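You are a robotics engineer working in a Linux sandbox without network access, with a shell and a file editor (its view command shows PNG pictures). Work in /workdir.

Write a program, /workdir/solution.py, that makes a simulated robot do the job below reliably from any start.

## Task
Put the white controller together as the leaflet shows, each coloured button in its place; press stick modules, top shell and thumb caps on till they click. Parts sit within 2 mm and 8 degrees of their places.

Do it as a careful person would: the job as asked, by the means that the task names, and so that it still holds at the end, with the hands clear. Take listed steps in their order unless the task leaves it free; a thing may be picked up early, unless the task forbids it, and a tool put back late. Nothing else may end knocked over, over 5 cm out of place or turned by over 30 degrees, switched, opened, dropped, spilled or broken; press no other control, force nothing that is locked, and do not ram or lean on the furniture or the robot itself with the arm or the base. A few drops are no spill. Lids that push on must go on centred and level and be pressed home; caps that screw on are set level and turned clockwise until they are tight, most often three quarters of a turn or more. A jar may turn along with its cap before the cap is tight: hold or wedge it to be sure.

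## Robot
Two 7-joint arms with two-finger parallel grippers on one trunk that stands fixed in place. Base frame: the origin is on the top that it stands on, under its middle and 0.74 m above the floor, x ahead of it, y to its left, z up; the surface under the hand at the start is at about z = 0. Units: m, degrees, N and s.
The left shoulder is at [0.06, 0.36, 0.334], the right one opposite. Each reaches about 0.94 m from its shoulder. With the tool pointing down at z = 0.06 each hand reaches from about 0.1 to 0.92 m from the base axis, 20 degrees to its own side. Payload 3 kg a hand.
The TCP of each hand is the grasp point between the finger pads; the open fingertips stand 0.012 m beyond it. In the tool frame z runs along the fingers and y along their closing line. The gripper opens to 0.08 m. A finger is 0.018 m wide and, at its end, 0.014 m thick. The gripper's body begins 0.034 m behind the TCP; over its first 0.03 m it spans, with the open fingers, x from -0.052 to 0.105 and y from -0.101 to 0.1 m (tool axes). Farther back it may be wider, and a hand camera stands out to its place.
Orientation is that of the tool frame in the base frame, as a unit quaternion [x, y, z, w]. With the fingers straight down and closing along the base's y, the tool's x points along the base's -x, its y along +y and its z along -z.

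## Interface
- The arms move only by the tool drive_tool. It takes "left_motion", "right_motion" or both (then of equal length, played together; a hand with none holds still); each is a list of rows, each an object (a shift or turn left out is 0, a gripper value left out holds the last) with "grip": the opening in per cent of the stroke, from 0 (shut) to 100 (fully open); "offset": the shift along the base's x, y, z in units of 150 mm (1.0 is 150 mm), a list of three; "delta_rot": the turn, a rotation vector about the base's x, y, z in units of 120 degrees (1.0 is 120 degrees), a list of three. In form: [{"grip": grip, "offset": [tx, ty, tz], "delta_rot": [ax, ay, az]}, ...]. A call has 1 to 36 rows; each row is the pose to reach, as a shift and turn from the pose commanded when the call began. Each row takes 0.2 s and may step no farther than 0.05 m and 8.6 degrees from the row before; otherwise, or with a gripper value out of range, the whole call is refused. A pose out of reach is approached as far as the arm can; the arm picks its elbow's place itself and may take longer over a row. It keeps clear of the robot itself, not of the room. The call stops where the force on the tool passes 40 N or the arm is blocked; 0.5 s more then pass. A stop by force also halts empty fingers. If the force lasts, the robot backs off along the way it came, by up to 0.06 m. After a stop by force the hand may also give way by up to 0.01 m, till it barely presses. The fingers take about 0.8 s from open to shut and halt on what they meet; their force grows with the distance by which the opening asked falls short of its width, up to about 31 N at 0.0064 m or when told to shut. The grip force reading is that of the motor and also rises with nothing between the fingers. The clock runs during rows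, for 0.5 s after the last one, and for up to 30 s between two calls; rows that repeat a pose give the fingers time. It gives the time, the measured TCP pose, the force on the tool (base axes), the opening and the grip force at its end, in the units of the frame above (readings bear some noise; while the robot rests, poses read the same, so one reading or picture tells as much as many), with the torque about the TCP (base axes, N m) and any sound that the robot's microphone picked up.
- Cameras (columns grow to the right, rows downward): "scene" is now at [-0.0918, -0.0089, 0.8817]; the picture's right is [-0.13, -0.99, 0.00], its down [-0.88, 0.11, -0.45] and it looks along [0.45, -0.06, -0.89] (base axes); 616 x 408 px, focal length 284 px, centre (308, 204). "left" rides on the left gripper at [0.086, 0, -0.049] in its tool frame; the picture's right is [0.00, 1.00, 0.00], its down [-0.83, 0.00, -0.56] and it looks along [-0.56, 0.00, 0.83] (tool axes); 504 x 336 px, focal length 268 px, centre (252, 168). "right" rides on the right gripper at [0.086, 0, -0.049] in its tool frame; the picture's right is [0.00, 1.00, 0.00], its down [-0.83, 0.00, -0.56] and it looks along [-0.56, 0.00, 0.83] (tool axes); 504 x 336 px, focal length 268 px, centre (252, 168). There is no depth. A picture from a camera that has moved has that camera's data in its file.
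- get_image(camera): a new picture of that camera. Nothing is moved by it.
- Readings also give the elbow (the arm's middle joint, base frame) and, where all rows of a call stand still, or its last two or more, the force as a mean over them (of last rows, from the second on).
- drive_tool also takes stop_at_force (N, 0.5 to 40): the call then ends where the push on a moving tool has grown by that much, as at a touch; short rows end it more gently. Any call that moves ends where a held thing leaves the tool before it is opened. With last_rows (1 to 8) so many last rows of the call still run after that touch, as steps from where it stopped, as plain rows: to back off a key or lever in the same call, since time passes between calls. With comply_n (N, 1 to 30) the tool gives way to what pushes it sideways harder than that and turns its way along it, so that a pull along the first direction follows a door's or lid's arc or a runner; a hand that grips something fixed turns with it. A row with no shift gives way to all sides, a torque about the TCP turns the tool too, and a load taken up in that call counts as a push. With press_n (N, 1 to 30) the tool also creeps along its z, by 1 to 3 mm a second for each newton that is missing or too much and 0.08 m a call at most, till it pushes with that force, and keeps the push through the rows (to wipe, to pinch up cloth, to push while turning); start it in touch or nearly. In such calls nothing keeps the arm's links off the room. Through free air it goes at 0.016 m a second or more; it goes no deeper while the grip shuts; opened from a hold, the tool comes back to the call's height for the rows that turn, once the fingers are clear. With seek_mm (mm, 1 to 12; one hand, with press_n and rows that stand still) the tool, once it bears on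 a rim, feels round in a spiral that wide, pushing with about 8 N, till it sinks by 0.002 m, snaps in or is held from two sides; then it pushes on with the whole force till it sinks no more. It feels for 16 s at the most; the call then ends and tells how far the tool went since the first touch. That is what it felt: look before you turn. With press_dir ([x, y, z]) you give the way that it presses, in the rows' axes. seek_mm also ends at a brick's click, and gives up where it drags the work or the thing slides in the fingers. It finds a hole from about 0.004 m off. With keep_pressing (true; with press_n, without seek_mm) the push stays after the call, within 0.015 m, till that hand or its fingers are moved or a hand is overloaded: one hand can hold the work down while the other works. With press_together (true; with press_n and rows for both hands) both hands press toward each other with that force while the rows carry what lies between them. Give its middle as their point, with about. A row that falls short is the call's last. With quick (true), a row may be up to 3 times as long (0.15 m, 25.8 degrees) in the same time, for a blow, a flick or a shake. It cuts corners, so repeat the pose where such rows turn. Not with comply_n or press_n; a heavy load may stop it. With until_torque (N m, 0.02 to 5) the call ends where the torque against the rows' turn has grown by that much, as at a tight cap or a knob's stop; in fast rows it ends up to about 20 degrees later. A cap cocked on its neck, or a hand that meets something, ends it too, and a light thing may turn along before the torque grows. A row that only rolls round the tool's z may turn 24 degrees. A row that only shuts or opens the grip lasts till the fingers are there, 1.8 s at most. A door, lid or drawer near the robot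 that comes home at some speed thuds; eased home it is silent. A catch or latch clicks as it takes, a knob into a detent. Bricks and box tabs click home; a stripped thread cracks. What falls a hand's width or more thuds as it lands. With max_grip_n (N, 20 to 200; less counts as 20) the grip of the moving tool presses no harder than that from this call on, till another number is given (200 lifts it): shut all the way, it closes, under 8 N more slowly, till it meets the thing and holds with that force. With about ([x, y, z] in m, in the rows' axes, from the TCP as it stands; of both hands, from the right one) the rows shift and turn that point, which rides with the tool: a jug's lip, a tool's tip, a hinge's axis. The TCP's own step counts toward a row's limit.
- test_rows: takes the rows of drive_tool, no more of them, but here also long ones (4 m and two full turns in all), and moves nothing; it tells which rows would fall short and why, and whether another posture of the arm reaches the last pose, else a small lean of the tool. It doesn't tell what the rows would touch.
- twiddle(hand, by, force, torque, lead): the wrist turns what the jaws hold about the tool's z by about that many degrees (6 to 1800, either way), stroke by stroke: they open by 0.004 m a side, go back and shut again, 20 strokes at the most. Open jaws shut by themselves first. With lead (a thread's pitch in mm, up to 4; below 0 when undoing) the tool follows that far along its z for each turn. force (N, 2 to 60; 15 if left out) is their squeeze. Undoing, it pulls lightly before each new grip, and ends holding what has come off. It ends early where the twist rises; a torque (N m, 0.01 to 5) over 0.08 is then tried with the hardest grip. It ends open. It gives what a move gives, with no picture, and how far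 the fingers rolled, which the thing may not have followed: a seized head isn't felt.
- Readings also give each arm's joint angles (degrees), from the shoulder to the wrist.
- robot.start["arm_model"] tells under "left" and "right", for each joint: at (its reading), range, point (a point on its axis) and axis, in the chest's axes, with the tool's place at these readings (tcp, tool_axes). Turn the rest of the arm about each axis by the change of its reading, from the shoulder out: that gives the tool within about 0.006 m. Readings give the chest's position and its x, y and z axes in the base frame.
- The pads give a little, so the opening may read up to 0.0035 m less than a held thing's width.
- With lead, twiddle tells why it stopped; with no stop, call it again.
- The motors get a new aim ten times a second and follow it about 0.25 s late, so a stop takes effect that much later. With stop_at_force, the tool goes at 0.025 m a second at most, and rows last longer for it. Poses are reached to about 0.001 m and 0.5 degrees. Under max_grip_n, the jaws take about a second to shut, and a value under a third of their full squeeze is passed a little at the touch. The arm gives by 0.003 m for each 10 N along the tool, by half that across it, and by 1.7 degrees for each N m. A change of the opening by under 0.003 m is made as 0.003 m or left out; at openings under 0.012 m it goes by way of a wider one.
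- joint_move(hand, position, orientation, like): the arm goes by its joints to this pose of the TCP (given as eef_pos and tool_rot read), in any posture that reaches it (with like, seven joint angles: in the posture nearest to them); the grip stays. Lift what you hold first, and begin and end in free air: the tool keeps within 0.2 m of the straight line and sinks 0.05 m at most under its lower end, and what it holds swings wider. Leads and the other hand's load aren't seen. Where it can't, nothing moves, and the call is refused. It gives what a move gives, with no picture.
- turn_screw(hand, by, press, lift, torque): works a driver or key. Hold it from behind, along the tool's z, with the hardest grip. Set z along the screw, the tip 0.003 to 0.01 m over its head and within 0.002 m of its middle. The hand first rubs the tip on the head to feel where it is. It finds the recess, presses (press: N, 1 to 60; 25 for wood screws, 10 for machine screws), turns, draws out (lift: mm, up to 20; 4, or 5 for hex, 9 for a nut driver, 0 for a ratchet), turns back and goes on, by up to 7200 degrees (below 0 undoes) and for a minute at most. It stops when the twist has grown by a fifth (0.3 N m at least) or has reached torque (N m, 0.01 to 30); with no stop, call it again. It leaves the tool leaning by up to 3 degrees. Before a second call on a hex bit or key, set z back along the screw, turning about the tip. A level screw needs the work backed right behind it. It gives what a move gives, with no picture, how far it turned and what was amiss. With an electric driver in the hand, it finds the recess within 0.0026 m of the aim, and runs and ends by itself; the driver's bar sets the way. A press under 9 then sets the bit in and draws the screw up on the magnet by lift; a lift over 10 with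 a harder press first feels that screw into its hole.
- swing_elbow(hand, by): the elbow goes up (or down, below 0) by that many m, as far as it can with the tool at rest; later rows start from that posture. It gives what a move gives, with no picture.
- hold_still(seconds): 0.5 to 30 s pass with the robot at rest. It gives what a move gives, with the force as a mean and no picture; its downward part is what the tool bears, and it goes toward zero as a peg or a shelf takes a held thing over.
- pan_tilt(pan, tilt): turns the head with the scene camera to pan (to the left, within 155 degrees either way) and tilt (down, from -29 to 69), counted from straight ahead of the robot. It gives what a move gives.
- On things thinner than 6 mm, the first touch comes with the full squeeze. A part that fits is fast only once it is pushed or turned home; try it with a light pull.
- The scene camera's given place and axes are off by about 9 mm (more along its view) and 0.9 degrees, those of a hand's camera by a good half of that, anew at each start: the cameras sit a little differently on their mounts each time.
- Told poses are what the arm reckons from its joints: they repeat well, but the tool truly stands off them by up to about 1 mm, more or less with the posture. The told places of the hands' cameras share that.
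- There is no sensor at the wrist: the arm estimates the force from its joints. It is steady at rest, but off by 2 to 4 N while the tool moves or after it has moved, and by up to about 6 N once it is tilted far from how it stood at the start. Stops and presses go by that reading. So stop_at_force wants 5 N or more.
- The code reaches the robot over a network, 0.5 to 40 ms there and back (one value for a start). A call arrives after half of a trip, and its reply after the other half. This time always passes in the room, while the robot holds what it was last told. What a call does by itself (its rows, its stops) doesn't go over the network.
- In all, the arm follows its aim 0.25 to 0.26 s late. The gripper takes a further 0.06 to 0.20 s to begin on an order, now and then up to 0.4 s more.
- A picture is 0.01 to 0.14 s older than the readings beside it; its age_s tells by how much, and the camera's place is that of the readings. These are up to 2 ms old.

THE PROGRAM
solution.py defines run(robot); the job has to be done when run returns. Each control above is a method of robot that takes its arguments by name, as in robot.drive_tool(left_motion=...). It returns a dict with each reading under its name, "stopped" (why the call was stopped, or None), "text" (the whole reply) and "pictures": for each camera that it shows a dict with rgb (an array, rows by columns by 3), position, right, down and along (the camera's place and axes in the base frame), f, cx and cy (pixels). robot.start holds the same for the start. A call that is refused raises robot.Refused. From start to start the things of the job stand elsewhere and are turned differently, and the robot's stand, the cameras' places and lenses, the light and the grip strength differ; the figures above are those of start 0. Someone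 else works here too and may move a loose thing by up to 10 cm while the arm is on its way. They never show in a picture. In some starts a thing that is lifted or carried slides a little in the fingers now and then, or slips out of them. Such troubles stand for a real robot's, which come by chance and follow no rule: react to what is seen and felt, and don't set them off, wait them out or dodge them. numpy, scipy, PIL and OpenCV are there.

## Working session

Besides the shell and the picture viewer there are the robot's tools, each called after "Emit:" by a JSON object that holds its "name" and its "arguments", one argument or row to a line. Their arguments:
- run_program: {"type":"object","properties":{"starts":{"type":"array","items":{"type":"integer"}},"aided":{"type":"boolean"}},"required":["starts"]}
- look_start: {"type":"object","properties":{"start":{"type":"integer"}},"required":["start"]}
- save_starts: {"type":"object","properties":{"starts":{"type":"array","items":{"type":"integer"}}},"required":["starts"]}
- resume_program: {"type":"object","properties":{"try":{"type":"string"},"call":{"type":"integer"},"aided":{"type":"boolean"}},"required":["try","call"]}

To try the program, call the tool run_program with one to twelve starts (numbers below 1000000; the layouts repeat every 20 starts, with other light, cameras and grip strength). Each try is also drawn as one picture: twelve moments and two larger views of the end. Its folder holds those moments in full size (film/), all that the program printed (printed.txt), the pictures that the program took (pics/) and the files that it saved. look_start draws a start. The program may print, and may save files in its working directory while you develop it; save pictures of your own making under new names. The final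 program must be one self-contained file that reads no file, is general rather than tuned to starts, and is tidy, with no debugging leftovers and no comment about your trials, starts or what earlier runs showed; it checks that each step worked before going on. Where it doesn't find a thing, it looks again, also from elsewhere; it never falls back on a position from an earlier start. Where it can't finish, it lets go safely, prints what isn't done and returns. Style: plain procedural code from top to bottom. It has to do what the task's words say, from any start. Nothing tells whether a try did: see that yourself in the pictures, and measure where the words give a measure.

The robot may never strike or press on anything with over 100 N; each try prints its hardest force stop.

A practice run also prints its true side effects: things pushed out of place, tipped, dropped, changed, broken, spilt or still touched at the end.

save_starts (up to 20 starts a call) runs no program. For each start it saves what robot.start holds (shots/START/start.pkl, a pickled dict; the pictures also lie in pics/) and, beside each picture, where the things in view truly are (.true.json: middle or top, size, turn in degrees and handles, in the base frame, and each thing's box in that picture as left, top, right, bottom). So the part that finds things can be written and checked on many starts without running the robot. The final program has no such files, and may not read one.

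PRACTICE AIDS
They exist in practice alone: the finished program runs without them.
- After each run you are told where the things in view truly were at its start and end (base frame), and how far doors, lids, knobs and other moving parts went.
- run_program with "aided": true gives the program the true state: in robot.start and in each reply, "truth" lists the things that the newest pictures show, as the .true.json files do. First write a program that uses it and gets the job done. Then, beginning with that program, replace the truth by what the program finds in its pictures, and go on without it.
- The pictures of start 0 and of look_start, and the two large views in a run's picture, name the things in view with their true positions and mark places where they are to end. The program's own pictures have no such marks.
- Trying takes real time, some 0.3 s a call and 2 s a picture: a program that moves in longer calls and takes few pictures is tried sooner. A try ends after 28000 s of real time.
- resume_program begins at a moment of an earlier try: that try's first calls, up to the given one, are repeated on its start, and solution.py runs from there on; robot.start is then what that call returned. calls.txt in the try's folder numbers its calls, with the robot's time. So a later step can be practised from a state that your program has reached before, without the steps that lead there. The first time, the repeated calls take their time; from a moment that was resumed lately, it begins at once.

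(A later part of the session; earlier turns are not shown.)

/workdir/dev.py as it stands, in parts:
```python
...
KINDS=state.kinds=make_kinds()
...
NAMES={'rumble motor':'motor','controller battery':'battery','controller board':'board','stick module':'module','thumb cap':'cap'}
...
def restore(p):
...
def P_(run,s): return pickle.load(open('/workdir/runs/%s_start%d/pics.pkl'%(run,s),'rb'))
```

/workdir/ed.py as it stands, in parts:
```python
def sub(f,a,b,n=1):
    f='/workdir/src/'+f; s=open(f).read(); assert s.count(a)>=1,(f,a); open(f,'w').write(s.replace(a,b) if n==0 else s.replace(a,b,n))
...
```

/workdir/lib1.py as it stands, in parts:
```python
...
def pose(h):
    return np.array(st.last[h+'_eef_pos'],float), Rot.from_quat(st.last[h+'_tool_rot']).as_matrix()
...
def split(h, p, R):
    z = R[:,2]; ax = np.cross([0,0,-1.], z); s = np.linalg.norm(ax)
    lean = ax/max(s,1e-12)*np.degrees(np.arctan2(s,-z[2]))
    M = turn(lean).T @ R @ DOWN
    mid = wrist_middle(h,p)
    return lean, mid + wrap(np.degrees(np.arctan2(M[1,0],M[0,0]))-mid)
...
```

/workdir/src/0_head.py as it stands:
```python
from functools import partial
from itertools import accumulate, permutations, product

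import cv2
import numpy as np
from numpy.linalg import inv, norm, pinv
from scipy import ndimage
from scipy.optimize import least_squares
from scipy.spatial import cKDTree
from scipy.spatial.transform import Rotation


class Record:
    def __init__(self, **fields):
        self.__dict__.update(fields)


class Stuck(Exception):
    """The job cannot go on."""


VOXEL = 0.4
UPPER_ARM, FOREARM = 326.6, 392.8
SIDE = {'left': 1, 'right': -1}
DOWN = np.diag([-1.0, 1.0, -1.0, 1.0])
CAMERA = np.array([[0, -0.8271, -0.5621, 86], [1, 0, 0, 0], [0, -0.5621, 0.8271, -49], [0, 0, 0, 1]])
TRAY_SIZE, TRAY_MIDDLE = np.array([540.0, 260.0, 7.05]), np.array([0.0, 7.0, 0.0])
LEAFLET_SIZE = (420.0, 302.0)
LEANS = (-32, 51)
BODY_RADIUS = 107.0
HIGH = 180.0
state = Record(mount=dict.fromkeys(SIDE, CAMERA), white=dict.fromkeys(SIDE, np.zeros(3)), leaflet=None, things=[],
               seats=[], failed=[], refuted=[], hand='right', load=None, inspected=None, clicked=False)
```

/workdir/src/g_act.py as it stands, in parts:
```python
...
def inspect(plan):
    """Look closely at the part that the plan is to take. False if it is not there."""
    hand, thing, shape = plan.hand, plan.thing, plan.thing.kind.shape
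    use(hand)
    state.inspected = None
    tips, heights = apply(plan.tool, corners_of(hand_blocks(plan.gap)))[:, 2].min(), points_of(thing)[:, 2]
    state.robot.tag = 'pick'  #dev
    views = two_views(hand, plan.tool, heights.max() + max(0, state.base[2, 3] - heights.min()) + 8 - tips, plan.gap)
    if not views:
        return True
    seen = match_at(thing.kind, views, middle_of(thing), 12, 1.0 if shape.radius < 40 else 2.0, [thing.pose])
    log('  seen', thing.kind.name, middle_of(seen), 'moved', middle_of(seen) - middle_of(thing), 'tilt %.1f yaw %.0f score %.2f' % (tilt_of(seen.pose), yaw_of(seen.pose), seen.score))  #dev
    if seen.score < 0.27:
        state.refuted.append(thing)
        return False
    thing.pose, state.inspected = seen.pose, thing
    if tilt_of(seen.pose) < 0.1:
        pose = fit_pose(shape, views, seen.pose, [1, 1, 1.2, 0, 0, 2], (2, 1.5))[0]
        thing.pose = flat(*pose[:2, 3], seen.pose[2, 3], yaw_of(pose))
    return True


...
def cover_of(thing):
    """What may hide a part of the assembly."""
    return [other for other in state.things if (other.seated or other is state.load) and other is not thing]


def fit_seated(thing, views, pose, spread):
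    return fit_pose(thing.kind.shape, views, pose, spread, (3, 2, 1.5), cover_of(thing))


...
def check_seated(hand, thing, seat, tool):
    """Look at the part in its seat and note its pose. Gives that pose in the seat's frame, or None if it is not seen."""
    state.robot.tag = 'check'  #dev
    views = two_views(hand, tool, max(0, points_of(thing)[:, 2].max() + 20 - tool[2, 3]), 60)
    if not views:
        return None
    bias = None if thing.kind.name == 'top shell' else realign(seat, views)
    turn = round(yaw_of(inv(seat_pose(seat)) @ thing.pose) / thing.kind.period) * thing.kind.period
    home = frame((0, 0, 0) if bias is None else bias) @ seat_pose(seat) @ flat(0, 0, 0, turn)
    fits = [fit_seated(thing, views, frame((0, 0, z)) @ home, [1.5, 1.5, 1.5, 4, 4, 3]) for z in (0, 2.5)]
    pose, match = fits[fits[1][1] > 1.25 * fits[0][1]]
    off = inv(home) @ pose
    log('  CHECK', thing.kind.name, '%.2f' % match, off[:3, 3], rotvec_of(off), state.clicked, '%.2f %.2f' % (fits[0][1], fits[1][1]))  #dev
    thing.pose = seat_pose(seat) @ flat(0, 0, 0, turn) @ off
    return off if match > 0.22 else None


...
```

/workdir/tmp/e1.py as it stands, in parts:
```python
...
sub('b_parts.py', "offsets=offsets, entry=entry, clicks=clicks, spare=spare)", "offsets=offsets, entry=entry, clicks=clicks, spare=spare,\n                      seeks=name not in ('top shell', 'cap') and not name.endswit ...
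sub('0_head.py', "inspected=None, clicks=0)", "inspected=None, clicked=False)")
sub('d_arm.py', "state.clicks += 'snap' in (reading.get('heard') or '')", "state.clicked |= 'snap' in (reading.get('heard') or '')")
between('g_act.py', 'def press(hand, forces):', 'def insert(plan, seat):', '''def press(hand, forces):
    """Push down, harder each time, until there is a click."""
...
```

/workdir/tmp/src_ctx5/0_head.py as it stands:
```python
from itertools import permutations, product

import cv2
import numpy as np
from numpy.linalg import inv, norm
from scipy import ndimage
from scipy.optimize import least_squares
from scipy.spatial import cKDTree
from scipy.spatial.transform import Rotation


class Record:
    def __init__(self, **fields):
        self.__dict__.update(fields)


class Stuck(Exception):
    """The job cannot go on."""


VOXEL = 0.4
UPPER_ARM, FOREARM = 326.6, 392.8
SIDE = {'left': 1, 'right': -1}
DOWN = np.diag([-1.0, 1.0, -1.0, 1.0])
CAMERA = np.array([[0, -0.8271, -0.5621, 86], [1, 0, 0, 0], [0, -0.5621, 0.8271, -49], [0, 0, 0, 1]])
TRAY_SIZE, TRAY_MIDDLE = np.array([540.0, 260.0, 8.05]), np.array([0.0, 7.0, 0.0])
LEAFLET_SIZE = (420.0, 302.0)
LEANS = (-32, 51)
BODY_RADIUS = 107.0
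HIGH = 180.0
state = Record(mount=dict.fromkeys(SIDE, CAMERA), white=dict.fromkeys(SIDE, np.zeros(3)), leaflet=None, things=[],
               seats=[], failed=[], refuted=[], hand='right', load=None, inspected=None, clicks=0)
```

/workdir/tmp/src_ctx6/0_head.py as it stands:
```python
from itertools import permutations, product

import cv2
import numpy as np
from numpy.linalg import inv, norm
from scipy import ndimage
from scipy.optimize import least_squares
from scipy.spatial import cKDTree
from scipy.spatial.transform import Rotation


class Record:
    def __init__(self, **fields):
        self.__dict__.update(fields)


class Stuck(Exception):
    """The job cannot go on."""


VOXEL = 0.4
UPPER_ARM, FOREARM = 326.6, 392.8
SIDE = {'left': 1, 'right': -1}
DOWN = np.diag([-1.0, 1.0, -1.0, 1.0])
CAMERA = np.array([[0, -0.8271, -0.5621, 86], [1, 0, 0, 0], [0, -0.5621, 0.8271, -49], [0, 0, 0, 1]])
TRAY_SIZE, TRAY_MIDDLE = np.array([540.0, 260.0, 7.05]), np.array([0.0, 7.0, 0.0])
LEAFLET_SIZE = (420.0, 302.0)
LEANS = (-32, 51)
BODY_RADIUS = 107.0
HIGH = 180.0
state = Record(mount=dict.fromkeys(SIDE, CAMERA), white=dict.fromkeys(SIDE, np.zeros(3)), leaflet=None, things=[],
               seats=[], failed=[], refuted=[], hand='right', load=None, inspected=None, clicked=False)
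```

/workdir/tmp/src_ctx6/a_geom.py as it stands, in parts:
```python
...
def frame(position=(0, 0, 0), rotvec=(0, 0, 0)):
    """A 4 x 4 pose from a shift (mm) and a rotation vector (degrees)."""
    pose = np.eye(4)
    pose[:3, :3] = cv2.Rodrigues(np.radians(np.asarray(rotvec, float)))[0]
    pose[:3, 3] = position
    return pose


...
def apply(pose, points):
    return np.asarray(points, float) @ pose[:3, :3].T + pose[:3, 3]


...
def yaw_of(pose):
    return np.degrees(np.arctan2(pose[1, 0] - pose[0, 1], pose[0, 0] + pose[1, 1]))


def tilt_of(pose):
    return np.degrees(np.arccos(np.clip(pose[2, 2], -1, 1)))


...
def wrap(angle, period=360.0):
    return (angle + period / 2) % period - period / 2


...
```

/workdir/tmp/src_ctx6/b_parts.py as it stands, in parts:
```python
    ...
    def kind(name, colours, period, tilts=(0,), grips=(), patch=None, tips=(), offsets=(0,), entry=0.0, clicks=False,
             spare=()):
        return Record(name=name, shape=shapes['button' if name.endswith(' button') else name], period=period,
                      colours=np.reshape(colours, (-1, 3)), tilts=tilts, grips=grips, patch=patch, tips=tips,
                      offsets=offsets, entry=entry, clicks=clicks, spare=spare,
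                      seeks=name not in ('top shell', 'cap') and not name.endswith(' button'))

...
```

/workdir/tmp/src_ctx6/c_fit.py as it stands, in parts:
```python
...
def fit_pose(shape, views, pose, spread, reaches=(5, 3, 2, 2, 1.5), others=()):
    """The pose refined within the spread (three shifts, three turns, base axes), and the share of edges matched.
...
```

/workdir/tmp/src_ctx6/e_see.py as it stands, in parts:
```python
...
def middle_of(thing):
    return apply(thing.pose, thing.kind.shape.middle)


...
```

```bash
cd /workdir && grep -l -E "LOST|SLID" runs/*/log.txt | head -40; echo; for f in $(grep -l LOST runs/02[0-9]*/log.txt runs/01[6-9]*/log.txt 2>/dev/null); do echo == $f; grep -n -B7 "LOST" $f | cut -c1-190 | grep -v " way " | tail -22; done 2>/dev/null | head -150
```

```text
runs/018_start0/log.txt
runs/019_start0/log.txt
runs/019_start1/log.txt
runs/019_start10/log.txt
runs/019_start4/log.txt
runs/020_start10/log.txt
runs/021_start10/log.txt
runs/024_start17/log.txt
runs/025_start20/log.txt
runs/025_start24/log.txt
runs/025_start25/log.txt
runs/025_start26/log.txt
runs/025_start30/log.txt
runs/025_start38/log.txt
runs/025_start39/log.txt

== runs/020_start10/log.txt
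11-      #218 r drive  [267.4 237.3  19.8] err [-0.1 -0.3 -0. ] F [-0.3, 1.1, 1.2] gap 45.1 [ 79  43  -8 106  10  32 -13] {'hardest press of base, t': '52 N'}
12-  taken 0.33 [-0.19 -0.1  -0.3 ] gap 45.1
13-      #220 r drive  [267.4 237.6  29.6] err [-0.1  0.  -0.2] F [0.2, 1.0, 0.1] gap 45.1 [ 79  42  -8 107  10  32 -13] {'hardest press of base, t': '52 N'}
14-grip force 34.5
15-      #221 r drive  [267.3 237.   41.6] err [-0.2 -0.6 -0.2] F [-0.4, 1.3, 0.5] gap 46.1 [ 79  40  -8 107   9  33 -13] {'hardest press of base, t': '52 N'}
16-      #222 r drive  [273.6 238.2  41.7] err [-13.9   0.6  -0.1] F [-0.7, 1.9, 1.2] gap 38.3 [ 78  40  -8 106   9  34 -13] {'stopped': 'stopped in r', 'hardest press of base, t': '52 N', '
17-      #223 r drive  [254.  237.8  41.4] err [ 0.4 -0.4 -0.3] F [-1.2, 1.5, 0.7] gap 38.3 [ 80  40  -8 108   9  33 -11] {'hardest press of base, t': '52 N'}
18:LOST 355.9
--
31-      #235 r drive  [262.3 214.1  29.6] err [ 0.  -0.  -0.2] F [-0.5, 1.8, -0.6] gap 44.8 [ 78  38  -7 112   8  29 -13] {'hardest press of base, t': '52 N'}
32-grip force 27.5
33-      #236 r drive  [262.1 214.1  41.6] err [-0.2 -0.  -0.2] F [-0.3, 2.1, 0.4] gap 44.8 [ 78  37  -7 113   8  30 -12] {'hardest press of base, t': '52 N'}
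34-      #237 r drive  [281.9 214.   42.2] err [-0.4 -0.1  0.4] F [-0.8, 2.9, 0.7] gap 44.8 [ 77  38  -8 111   9  31 -15] {'hardest press of base, t': '52 N'}
35-      #238 r drive  [262.7 214.1  42.1] err [ 0.4 -0.   0.3] F [0.4, 2.2, 0.4] gap 44.8 [ 79  37  -8 113   9  30 -13] {'hardest press of base, t': '52 N'}
36-      #239 r drive  [262.2 214.1  42.2] err [-0.1 -0.   0.4] F [0.2, 1.1, 0.6] gap 44.8 [ 78  37  -7 113   8  31 -12] {'hardest press of base, t': '52 N'}
37-      #240 r drive  [262.3 213.6  37. ] err [ 0.  -0.5  7.2] F [0.6, 1.5, 0.7] gap 37.9 [ 78  38  -7 113   8  30 -12] {'stopped': 'stopped in r', 'hardest press of base, t': '52 N', 'stop
38:LOST 372.9
== runs/021_start10/log.txt
79-      #280 r drive  [266.7 231.4  20.3] err [-0.2  0.4  0.5] F [-0.7, 1.3, 0.5] gap 45.0 [ 79  42  -8 108  11  31 -14] {'hardest press of base, t': '52 N'}
80-  taken 0.36 [-0.28 -0.21 -0.28] gap 45.0
81-      #282 r drive  [266.7 231.5  30.4] err [-0.2  0.5  0.6] F [-1.0, 0.9, -0.2] gap 45.0 [ 79  41  -8 108  10  32 -14] {'hardest press of base, t': '52 N'}
82-grip force 34.5
83-      #283 r drive  [266.6 230.9  41.3] err [-0.3 -0.1 -0.5] F [-0.9, 0.6, 0.2] gap 45.0 [ 79  39  -8 109  10  33 -14] {'hardest press of base, t': '52 N'}
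84-      #284 r drive  [286.8 231.4  41.7] err [-0.1  0.4 -0.1] F [-0.1, 1.4, 0.0] gap 46.1 [ 77  40  -8 107  10  34 -15] {'hardest press of base, t': '52 N'}
85-      #285 r drive  [279.8 231.4  41.2] err [12.9  0.4 -0.6] F [-0.4, 1.7, 0.0] gap 38.2 [ 78  40  -8 108  10  33 -15] {'stopped': 'stopped in r', 'hardest press of base, t': '52 N', 'sto
86:LOST 410.1
== runs/025_start20/log.txt
855-      #623 r drive {'stop_at_force': 8} [310.9 135.7  30.2] err [-0.  -0.1  0.1] F [2.9, -1.1, 1.3] gap 28.6 [ 63  32   0 124   1  23 -27] 
856-      #624 r drive {'stop_at_force': 8} [310.9 135.7  25.1] err [-0.  -0.1 -0. ] F [3.0, 0.2, 0.4] gap 28.6 [ 63  33   0 124   1  23 -27] 
857-      #625 r drive  [310.9 135.8  25.6] err [-0.  -0.   0.5] F [3.6, -0.2, 1.0] gap 13.3 [ 63  33   0 124   1  23 -27] 
858-  taken 0.10 [ 2.58 -0.18  0.02] gap 13.3
859-      #627 r drive  [310.5 135.8  34.9] err [-0.4 -0.  -0.2] F [2.7, -1.2, 0.0] gap 13.3 [ 63  32   0 124   0  24 -27] 
861-      #628 r drive  [310.6 135.1  70. ] err [-11.6  49.1 -33. ] F [2.8, -1.0, -1.5] gap 10.5 [ 63  27   0 126   0  28 -26] {'stopped': 'stopped in r'}
862:  LOST
== runs/025_start26/log.txt
302-      #226 l drive {'stop_at_force': 8} [ 343.2 -111.9   30.8] err [-0.4 -0.2  0.2] F [1.9, 0.1, 1.9] gap 27.0 [  57   32    2  125   -3   23 -149] 
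303-      #227 l drive {'stop_at_force': 8} [ 343.  -112.2   25.9] err [-0.6 -0.5  0.3] F [2.1, -1.1, 1.6] gap 27.0 [  57   33    2  125   -3   23 -149] 
304-      #228 l drive  [ 343.  -112.2   25.8] err [-0.6 -0.5  0.2] F [2.0, -1.0, 1.4] gap 14.8 [  57   33    2  125   -3   23 -149] 
305-  taken 0.53 [-0.72  0.17 -0.01] gap 14.8
306-      #230 l drive  [ 342.9 -111.3   35.2] err [-0.7  0.4 -0.4] F [0.6, -0.9, 0.8] gap 14.8 [  56   31    2  125   -3   24 -149] 
308-      #231 l drive  [322.7 -58.6  69.3] err [  38.  -103.1  -15.1] F [0.7, -1.1, 1.2] gap 0.0 [  56   20    1  138   -2   22 -140] {'stopped': 'stopped in r'}
309:  LOST
== runs/018_start0/log.txt
113-      #79 r drive  [467.7  46.4  60.2] err [ 0.  -0.5 -0.1] F [0.1, -0.3, -1.2] gap 30.0 [ 48  30  -3 121   3  28  39] 
114-      #80 r drive {'stop_at_force': 8} [467.5  46.8  35.2] err [-0.2 -0.1 -0.1] F [-0.5, -0.4, -1.2] gap 30.0 [ 48  34  -2 120   3  26  39] 
115-      #81 r drive {'stop_at_force': 8} [467.4  46.5  30.7] err [-0.3 -0.4  0.4] F [-1.2, -1.4, -0.9] gap 30.0 [ 48  34  -2 120   3  26  39] 
116-      #82 r drive  [467.4  46.5  30.8] err [-0.3 -0.4  0.5] F [-1.1, -1.0, -0.6] gap 18.5 [ 48  34  -2 120   3  26  39] 
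117-      #83 r drive  [467.6  46.8  40.4] err [-0.1 -0.1  0.1] F [0.1, -0.1, -2.1] gap 18.5 [ 48  33  -2 120   3  27  39] 
119-      #84 r drive  [425.1  50.9  69.1] err [101.5 -10.8  -6.2] F [-0.1, -0.3, -0.8] gap 11.5 [ 42  26   6 127  -6  27   7] {'stopped': 'stopped in r', 'stopped in row 9 (right ': 'the he
120:  LOST
== runs/019_start0/log.txt
235-      #180 r drive {'stop_at_force': 8} [286.8 246.   24.9] err [-0.3  0.   0.1] F [-0.1, -0.6, -0.5] gap 57.3 [ 85  45 -17 102  21  36  -4] 
236-      #181 r drive {'stop_at_force': 8} [287.2 246.3  20. ] err [0.1 0.3 0.2] F [0.4, -1.0, -0.4] gap 57.3 [ 85  46 -16 102  21  35  -4] 
237-      #182 r drive  [287.1 246.3  19.9] err [-0.   0.3  0.1] F [0.6, -1.1, -0.3] gap 45.1 [ 85  46 -16 102  21  35  -4] 
238-  taken 0.53 [-0.68  0.05 -0.33] gap 45.1
239-      #184 r drive  [287.1 245.9  29.4] err [-0.  -0.1 -0.4] F [-0.5, -2.3, -1.7] gap 45.1 [ 85  45 -17 102  21  36  -3] 
241-      #185 r drive  [338.3  90.4  77.9] err [-0.2  0.6 -0.3] F [0.3, -0.8, -1.4] gap 38.5 [ 75  24 -15 131  13  27 -41] {'stopped': 'stopped in r', 'stopped in row 11 (right': 'the held 
242:  LOST
== runs/019_start10/log.txt
296-      #211 r drive {'stop_at_force': 8} [267.7 237.1  19.9] err [-0.2 -0.1  0.1] F [-0.6, 0.9, 0.8] gap 56.8 [  68   42    3  106   -4   32 -185] {'hardest press of base, t': '52 N'}
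297-      #212 r drive  [267.7 237.1  19.9] err [-0.2 -0.1  0.1] F [-0.7, 0.8, 0.7] gap 45.0 [  68   42    3  106   -4   32 -185] {'hardest press of base, t': '52 N'}
298-  taken 0.51 [-1.23  0.05 -0.11] gap 45.0
299-      #214 r drive  [267.7 237.4  29.4] err [-0.2  0.2 -0.4] F [0.0, 1.3, 0.2] gap 45.0 [  68   41    3  106   -4   32 -185] {'hardest press of base, t': '52 N'}
301-      #215 r drive  [271.3 227.7  57.2] err [-54.4 150.9 -17.3] F [0.1, 1.7, 1.7] gap 38.6 [  67   37    3  110   -3   34 -178] {'stopped': 'stopped in r', 'hardest press of base, t': '5
302:  LOST
--
343-      #240 r drive {'stop_at_force': 8} [267.8 242.2  24.7] err [-0.  -0.1 -0.1] F [0.2, 2.0, 1.7] gap 56.6 [  67   42    4  105   -5   33 -184] {'hardest press of base, t': '52 N'}
344-      #241 r drive {'stop_at_force': 8} [267.8 242.2  20. ] err [-0.  -0.1  0.2] F [0.4, 2.1, 1.5] gap 56.6 [  67   43    4  105   -5   32 -184] {'hardest press of base, t': '52 N'}
345-      #242 r drive  [267.9 242.2  19.9] err [ 0.1 -0.1  0.1] F [0.4, 2.1, 1.8] gap 45.0 [  67   43    4  105   -5   32 -184] {'hardest press of base, t': '52 N'}
346-  taken 0.46 [-0.96 -0.29 -0.13] gap 45.0
347-      #244 r drive  [268.  242.3  29.5] err [ 0.2 -0.  -0.3] F [0.3, 2.5, 0.2] gap 45.0 [  67   42    4  105   -5   33 -184] {'hardest press of base, t': '52 N'}
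349-      #245 r drive  [287.1 184.6  62.5] err [-38.1 106.8 -12. ] F [0.5, 1.8, 0.9] gap 38.2 [  73   32   -5  118    6   30 -147] {'stopped': 'stopped in r', 'hardest press of base, t': '5
350:  LOST
--
390-      #269 r drive {'stop_at_force': 8} [278.9 194.7  24.6] err [-0.7 -0.8 -0.7] F [-0.1, 1.4, 0.6] gap 56.0 [  65   38    3  115   -4   28 -152] {'hardest press of base, t': '52 N'}
391-      #270 r drive {'stop_at_force': 8} [279.9 195.8  20.6] err [0.3 0.3 0.3] F [0.0, 1.8, 0.1] gap 56.0 [  65   38    3  114   -4   27 -152] {'hardest press of base, t': '52 N'}
392-      #271 r drive  [279.8 195.7  19.5] err [ 0.2  0.2 -0.8] F [-0.1, 1.5, 0.5] gap 45.0 [  65   38    3  114   -4   27 -152] {'hardest press of base, t': '52 N'}
393-  taken 0.41 [0.9  0.19 0.01] gap 45.0
394-      #273 r drive  [279.4 195.3  29.9] err [-0.2 -0.2 -0.4] F [-0.3, 1.8, -0.8] gap 45.0 [  65   37    3  115   -4   28 -152] {'hardest press of base, t': '52 N'}
396-      #274 r drive  [336.   55.6  78. ] err [-2.2  5.7 -1.2] F [-0.5, 1.4, 1.0] gap 38.2 [ 82  21 -23 137  21  25 -54] {'stopped': 'stopped in r', 'hardest press of base, t': '52 N', 'st
397:  LOST
```

```bash
cd /workdir && for s in 20 24 25 26 30 38 39; do echo "== $s"; grep -n -E -B6 -A1 "LOST|SLID" runs/025_start$s/log.txt | grep -v " way " | cut -c1-150 | tail -14; done; for s in 20 24 25 26 30 38 39; do grep -c . runs/025_start$s/calls.txt; done; ls runs/025_start20; grep -h -i -E "slip|slid|left the|trouble|moved" runs/025_start*/printed.txt | head
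```

```text
== 20
429-  put down [ 385.26 -105.31   22.88   -0.    -32.      0.   -150.  ] tilt 5.5115173893942835
431-      #308 l drive  [ 385.3 -105.6   50.4] err [ 0.  -0.3  0.5] F [0.6, 0.0, 1.4] gap 15.0 [   7   45   41  117    4   37 -111] 
432-      #309 l drive  [ 384.8 -105.4   35.2] err [-0.5 -0.1  0.3] F [1.5, -0.1, 3.0] gap 15.0 [   8   47   41  117    3   36 -112] 
433-  held 0.26 [0.28 0.06 0.01] [ 0.01 -0.01 -0.52]
434:  SLID 0.72 [0.71 0.01 0.96] [ 0.18 -0.15 -0.52]
435-  put down [ 384.92 -105.54   23.69   -0.    -32.      0.   -150.  ] tilt 5.3715605049894615
--
856-      #624 r drive {'stop_at_force': 8} [310.9 135.7  25.1] err [-0.  -0.1 -0. ] F [3.0, 0.2, 0.4] gap 28.6 [ 63  33   0 124   1  23 -27] 
857-      #625 r drive  [310.9 135.8  25.6] err [-0.  -0.   0.5] F [3.6, -0.2, 1.0] gap 13.3 [ 63  33   0 124   1  23 -27] 
858-  taken 0.10 [ 2.58 -0.18  0.02] gap 13.3
859-      #627 r drive  [310.5 135.8  34.9] err [-0.4 -0.  -0.2] F [2.7, -1.2, 0.0] gap 13.3 [ 63  32   0 124   0  24 -27] 
861-      #628 r drive  [310.6 135.1  70. ] err [-11.6  49.1 -33. ] F [2.8, -1.0, -1.5] gap 10.5 [ 63  27   0 126   0  28 -26] {'stopped': 'stopped in
862:  LOST
863-      #629 r drive  [310.7 135.3  70.1] err [0.1 0.2 0.1] F [2.5, -1.1, -1.2] gap 28.6 [ 63  27   0 126   0  28 -26] 
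== 24
290-  taken 0.51 [-0.55  0.13 -0.03] gap 18.7
291-      #208 l drive  [ 407.4 -173.1   34.1] err [-0.   0.4 -0.1] F [0.2, 0.4, -0.8] gap 18.7 [ 50  40   9 119  19   1 -35] 
292-  put down [ 415.07 -114.86   24.63   -0.     51.      0.   -120.  ] tilt 17.270606785316048
294-      #209 l drive  [ 415.2 -114.9   36.4] err [ 0.1 -0.  -0.2] F [-0.1, -2.3, 0.8] gap 18.2 [ 78  53 -16  90 -28  73 -39] 
295-  held 0.14 [-0.38 -0.07 -0.02] [ 0.02 -0.02  0.48]
296:  SLID 0.48 [-2.89  0.11 -0.22] [0.01 3.96 0.16]
297-  put down [ 416.4  -132.09   26.51   -0.     51.      0.   -120.  ] tilt 13.427347218902941
== 25
613-      #447 l drive {'stop_at_force': 8} [325.9 -11.6  48.5] err [-0.3 -0.4  5.3] F [-0.9, -0.2, 1.3] gap 8.1 [  34   21   16  144  -20   17 -112] 
614-      #447 l touch [325.9 -11.6  48.5] err [-0.3 -0.4  2.5] F [-0.9, -0.2, 1.3] gap 8.1 [  34   21   16  144  -20   17 -112] {'stopped': 'stopped 
615-      #448 l drive  [326.  -11.5  53.8] err [ 0.1  0.1 -0.2] F [-1.2, -0.1, -0.3] gap 8.1 [  34   20   17  144  -20   18 -112] 
616-  held 0.22 [-0.27  0.23 -0.01] [-0.01  0.01  0.  ]
617:  SLID 0.58 [ 1.   -0.13  3.13] [ 0.16  2.8  -0.  ]
618-  put down [439.15 -50.78  31.8    0.    -2.79   0.    -0.  ] tilt 0.17154168483916318
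--
764-      #560 r drive  [ 257.5 -100.    34.6] err [ 0.4  0.  -0.5] F [-1.0, -0.7, -0.4] gap 13.7 [ 64  13  -4 165  27   2 -57] 
766-      #561 r drive  [328.1  85.2 101.7] err [ 0.7 -0.3 -0.9] F [-1.3, -1.1, -0.1] gap 13.7 [ 80  20 -20 133  13  29 -39] 
767-      #563 r drive  [326.5  45.3  73.7] err [-0.1 -0.2 -0.9] F [-1.0, -0.4, 1.9] gap 17.3 [ 77  20 -18 140  15  22 -43] 
768-  assembly 0.69 [-0.65 -0.06  0.53] -0.01
769-  held 0.26 [-0.26  0.22 -0.  ] [-0.04  0.   -0.  ]
770:  SLID 0.50 [-4.07 -1.37  2.57] [ 0.2   0.45 -0.  ]
771-  put down [ 399.43 -112.63   27.29    0.     -0.47    0.    150.  ] tilt 0.18655325347103374
== 26
305-  taken 0.53 [-0.72  0.17 -0.01] gap 14.8
306-      #230 l drive  [ 342.9 -111.3   35.2] err [-0.7  0.4 -0.4] F [0.6, -0.9, 0.8] gap 14.8 [  56   31    2  125   -3   24 -149] 
308-      #231 l drive  [322.7 -58.6  69.3] err [  38.  -103.1  -15.1] F [0.7, -1.1, 1.2] gap 0.0 [  56   20    1  138   -2   22 -140] {'stopped': 'st
309:  LOST
310-      #232 l drive  [322.7 -58.5  69.2] err [ 0.   0.1 -0.1] F [1.0, -0.5, 1.4] gap 26.1 [  56   20    1  138   -2   22 -140] 
--
482-      #357 l drive {'stop_at_force': 8} [340.6  72.8  42.5] err [-0.5 -0.   4.8] F [0.9, -1.1, 3.0] gap 23.2 [ 58  17  -9 154  15  10 -54] {'stopp
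483-      #357 l touch [340.6  72.8  42.5] err [-0.9  0.1  2. ] F [0.9, -1.1, 3.0] gap 23.2 [ 58  17  -9 154  15  10 -54] {'stopped': 'stopped in r'}
484-      #358 l drive {'press_n': 9, 'seek_mm': 3} [341.5  70.1  42.4] err [ 0.9 -2.7 -0.1] F [0.9, 0.9, 0.8] gap 23.2 [ 59  17 -10 153  14  11 -52] 
485-  SEEK [ 0.02 -2.59  1.9 ]
486-      #359 l drive  [341.4  70.   45.7] err [-0.1 -0.1 -0.8] F [1.0, -1.0, -0.4] gap 23.2 [ 59  16 -10 153  13  11 -52] 
487-  held 0.24 [-0.21 -0.05 -0.01] [0.   0.02 0.15]
488:  SLID 0.49 [-0.23 -0.08  2.52] [ 0.29 -0.06  0.03]
489-  put down [ 320.78 -210.08   27.62    0.      0.05    0.      0.  ] tilt 0.27396872246933607
== 30
133-  put down [ 396.76 -132.46   27.43   -0.     -1.07    0.     90.  ] tilt 90.0
135-      #96 r drive  [ 396.2 -133.    38.7] err [-0.6 -0.5 -0.7] F [-0.4, -0.3, -1.2] gap 18.2 [ 51  18 -12 152  27  10 -76] 
136-  held 0.29 [ 0.02  0.03 -0.  ] [-0.   -0.01  0.14]
137:  SLID 0.76 [-1.95  0.06  2.19] [ 0.01 -0.15  0.25]
138-  put down [ 396.76 -134.07   29.64   -0.     -0.85    0.     90.  ] tilt 89.99999999999997
--
500-      #372 l drive  [310.4 -54.9  87.9] err [-0.7  0.2 -0.5] F [-0.7, -1.0, -0.7] gap 8.3 [ 35  18  22 140 -15  24 -66] 
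501-      #373 l drive  [310.6 -54.9  88. ] err [-0.5  0.2 -0.4] F [-0.7, -1.1, -0.6] gap 8.3 [ 35  18  22 140 -15  24 -66] 
502-      #375 l drive  [339.  -26.8  60.1] err [-0.5  0.1 -0.3] F [-0.9, -1.8, -0.1] gap 8.3 [ 33  21  18 140 -19  21 -68] 
503-  assembly 0.50 [-0.23 -0.14  0.26] 0.10
504-  carrier button pad 0.54 [ 0.49 -0.01  1.27] 0.07
505-  held 0.51 [ 1.41 -0.32  0.05] [ 0.01 -0.06 -0.01]
506:  SLID 0.66 [-1.48 -0.17  2.83] [ 0.07  3.25 -0.  ]
507-  put down [437.94 -50.74  28.8    0.    -3.27   0.     0.  ] tilt 0.07491587046545305
== 38
398-  put down [ 287.74 -210.27   28.26   -0.      0.03    0.     -0.  ] tilt 0.20983919491071507
--
660-      #485 r drive  [266.4  24.8  88.2] err [ 0.3  0.  -0.3] F [1.2, -1.1, 0.9] gap 8.1 [ 65  11  -2 149   1  20 -73] 
661-      #487 r drive  [294.3  -3.8  60.3] err [ 0.1 -0.  -0.2] F [0.9, -0.3, 1.4] gap 8.1 [ 62  15  -5 150   4  15 -81] 
662-  assembly 0.59 [0.22 0.17 0.29] -0.42
663-  carrier button pad 0.62 [ 0.45 -0.35  0.66] 0.06
664-  held 0.13 [0.2  0.07 0.01] [-0.   -0.01 -0.  ]
665:  SLID 0.85 [-1.66 -0.05  3.75] [-0.    0.66 -0.  ]
666-  put down [382.19  30.38  29.72   0.    -0.61   0.     0.  ] tilt 0.008503155026498753
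668-      #489 r drive  [382.2  30.5  58.4] err [ 0.   0.1 -0.1] F [0.2, 0.4, 0.8] gap 8.1 [ 82  27 -27 134  29  24  30] 
669-      #490 r drive  [382.   29.9  41.1] err [-0.2 -0.5 -0.6] F [-0.6, -0.2, 0.4] gap 8.1 [ 80  29 -25 133  31  22  28] 
670-  held 0.04 [-0.32 -0.06 -0.01] [ 0. -0.  0.]
671:  SLID 0.96 [-0.89 -0.06  2.64] [-0.05  0.57  0.  ]
672-  put down [381.02  30.45  32.29   0.    -1.18   0.     0.  ] tilt 0.05771439237857453
== 39
489-      #369 l drive  [ 287.7 -156.1   32.1] err [-0.7 -0.4 -0. ] F [-2.6, -0.1, -4.3] gap 8.5 [ 84  62 -18  72   0  97 -21] 
490-  put down [ 298.74 -149.95   22.92    0.    -32.      0.   -180.  ] tilt 6.337157194260559
492-      #370 l drive  [ 298.6 -150.5   53.2] err [-0.1 -0.6 -0. ] F [0.0, -0.8, 1.8] gap 8.5 [  40   39   20  109   18   53 -136] 
493-      #371 l drive  [ 298.8 -149.8   35.1] err [0.1 0.1 0.2] F [-0.3, -0.4, 1.0] gap 8.5 [  40   41   20  109   17   52 -136] 
494-  held 0.54 [ 0.03 -0.02  0.  ] [ 0.   -0.   -0.02]
495:  SLID 0.80 [-0.36 -0.02  0.1 ] [ 0.01 -9.03 -0.01]
496-  put down [ 296.36 -154.89   22.84    0.    -29.32    0.   -210.  ] tilt 0.014581050871786953
704
563
642
621
525
731
594
calls.txt
film
film.png
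log.txt
pics
pics.pkl
printed.txt
solution.py
```

```bash
cd /workdir && python - <<'EOF'
from ed import *
# ---- motor yaw
sub('g_act.py',"pose = fit_pose(shape, views, seen.pose, [1, 1, 1.2, 0, 0, 2], (2, 1.5))[0]","pose = fit_pose(shape, views, seen.pose, [1, 1, 1.2, 0, 0, 8], SLOWLY)[0]")
sub('0_head.py',"HIGH = 180.0\n","HIGH = 180.0\nSLOWLY = (3, 3, 3, 2, 2, 2, 1.5, 1.5)\n")
sub('g_act.py','''def fit_seated(thing, views, pose, spread):
    return fit_pose(thing.kind.shape, views, pose, spread, (3, 2, 1.5), cover_of(thing))''','''def fit_seated(thing, views, pose, spread, reaches=(3, 2, 1.5)):
    return fit_pose(thing.kind.shape, views, pose, spread, reaches, cover_of(thing))''')
sub('g_act.py',"[1.5, 1.5, 1.5, 4, 4, 3]) for z","[1.5, 1.5, 1.5, 4, 4, 8], SLOWLY) for z")
EOF
cat > t24.py <<'EOF'
from dev import *
import sys, dev
dev.log=lambda *a:None
R={}
for s in (20,22,23,24,25,26,27,29,30,31,38,39):
    P=P_('025',s)
    for a,b,c in zip(P,P[1:],P[2:]):
        if a['name']==b['name']=='pick' and c['name']=='grasp':
            V=[restore(a),restore(b)]; n,pose=[(n,p) for n,p,_,h in c['things'] if h is not None][0]; pose=pose.copy(); k=KINDS[n]
            if tilt_of(pose)>1 or k.period==15: continue
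            new=fit_pose(k.shape,V,pose,[1,1,1.2,0,0,8],SLOWLY)[0]; old=pose; tag='pick'
        elif a['name']==b['name']=='check':
            V=[restore(a),restore(b)]; th=min([t for t in state.things if not t.seated],key=lambda t:norm(middle_of(t)-V[1].told[:3,3])); k=th.kind; n=k.name
            f=lambda *a:max([fit_seated(th,V,frame((0,0,z))@th.pose,*a) for z in (0,)],key=lambda f:f[1])[0]
            old=f([1.5,1.5,1.5,4,4,3]); new=f([1.5,1.5,1.5,4,4,8],SLOWLY); tag='check'
        else: continue
        T=min([t for t in b['truth'] if t['name'] in NAMES and NAMES[t['name']]==n or t['name']==n],key=lambda t:norm(1000*np.array(t['centre'][:2])-old[:2,3]))
        e=lambda p:[wrap(yaw_of(p)-T['yaw'],k.period) if k.period>15 else 0, norm(apply(p,k.shape.middle)[:2]-1000*np.array(T['centre'][:2])),abs(tilt_of(p)-T['tilt'])]
        R.setdefault((tag,n.split()[-1]),[]).append(e(old)+e(new))
for k,v in sorted(R.items()): v=np.array(v); print(k,len(v),'rms',np.sqrt((v**2).mean(0)),'max',abs(v).max(0))
EOF
time python t24.py
```

```text
('check', 'battery') 12 rms [0.73 0.67 0.96 0.74 0.69 0.98] max [1.28 1.16 1.68 1.36 1.18 1.83]
('check', 'board') 12 rms [0.53 0.58 0.38 0.56 0.61 0.37] max [1.08 0.91 0.76 1.15 0.92 0.75]
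('check', 'button') 50 rms [0.   0.99 1.95 0.   0.97 2.21] max [0.   2.61 5.17 0.   3.21 6.15]
('check', 'motor') 24 rms [2.3  0.79 1.09 1.87 0.86 1.34] max [5.6  1.87 2.27 3.82 1.93 2.18]
('check', 'pad') 24 rms [0.59 1.06 1.06 0.6  0.94 1.13] max [1.52 3.16 2.26 1.48 2.94 2.94]
('pick', 'battery') 14 rms [0.57 0.69 0.   0.57 0.66 0.  ] max [0.98 1.51 0.   1.   1.4  0.  ]
('pick', 'board') 15 rms [0.57 0.72 0.   0.55 0.71 0.  ] max [1.28 1.3  0.   1.15 1.29 0.  ]
('pick', 'module') 25 rms [0.59 0.7  0.   0.6  0.7  0.  ] max [1.4  1.44 0.   1.39 1.45 0.  ]
('pick', 'motor') 25 rms [2.53 0.71 0.   1.5  0.73 0.  ] max [8.36 1.27 0.   3.52 1.34 0.  ]
('pick', 'pad') 28 rms [0.57 0.91 0.   0.62 0.95 0.  ] max [1.08 2.07 0.   1.09 2.46 0.  ]
('pick', 'shell') 12 rms [0.42 0.67 0.   0.41 0.63 0.  ] max [0.75 1.17 0.   0.7  1.18 0.  ]
real	0m24.041s
user	0m23.295s
sys	0m0.799s
```

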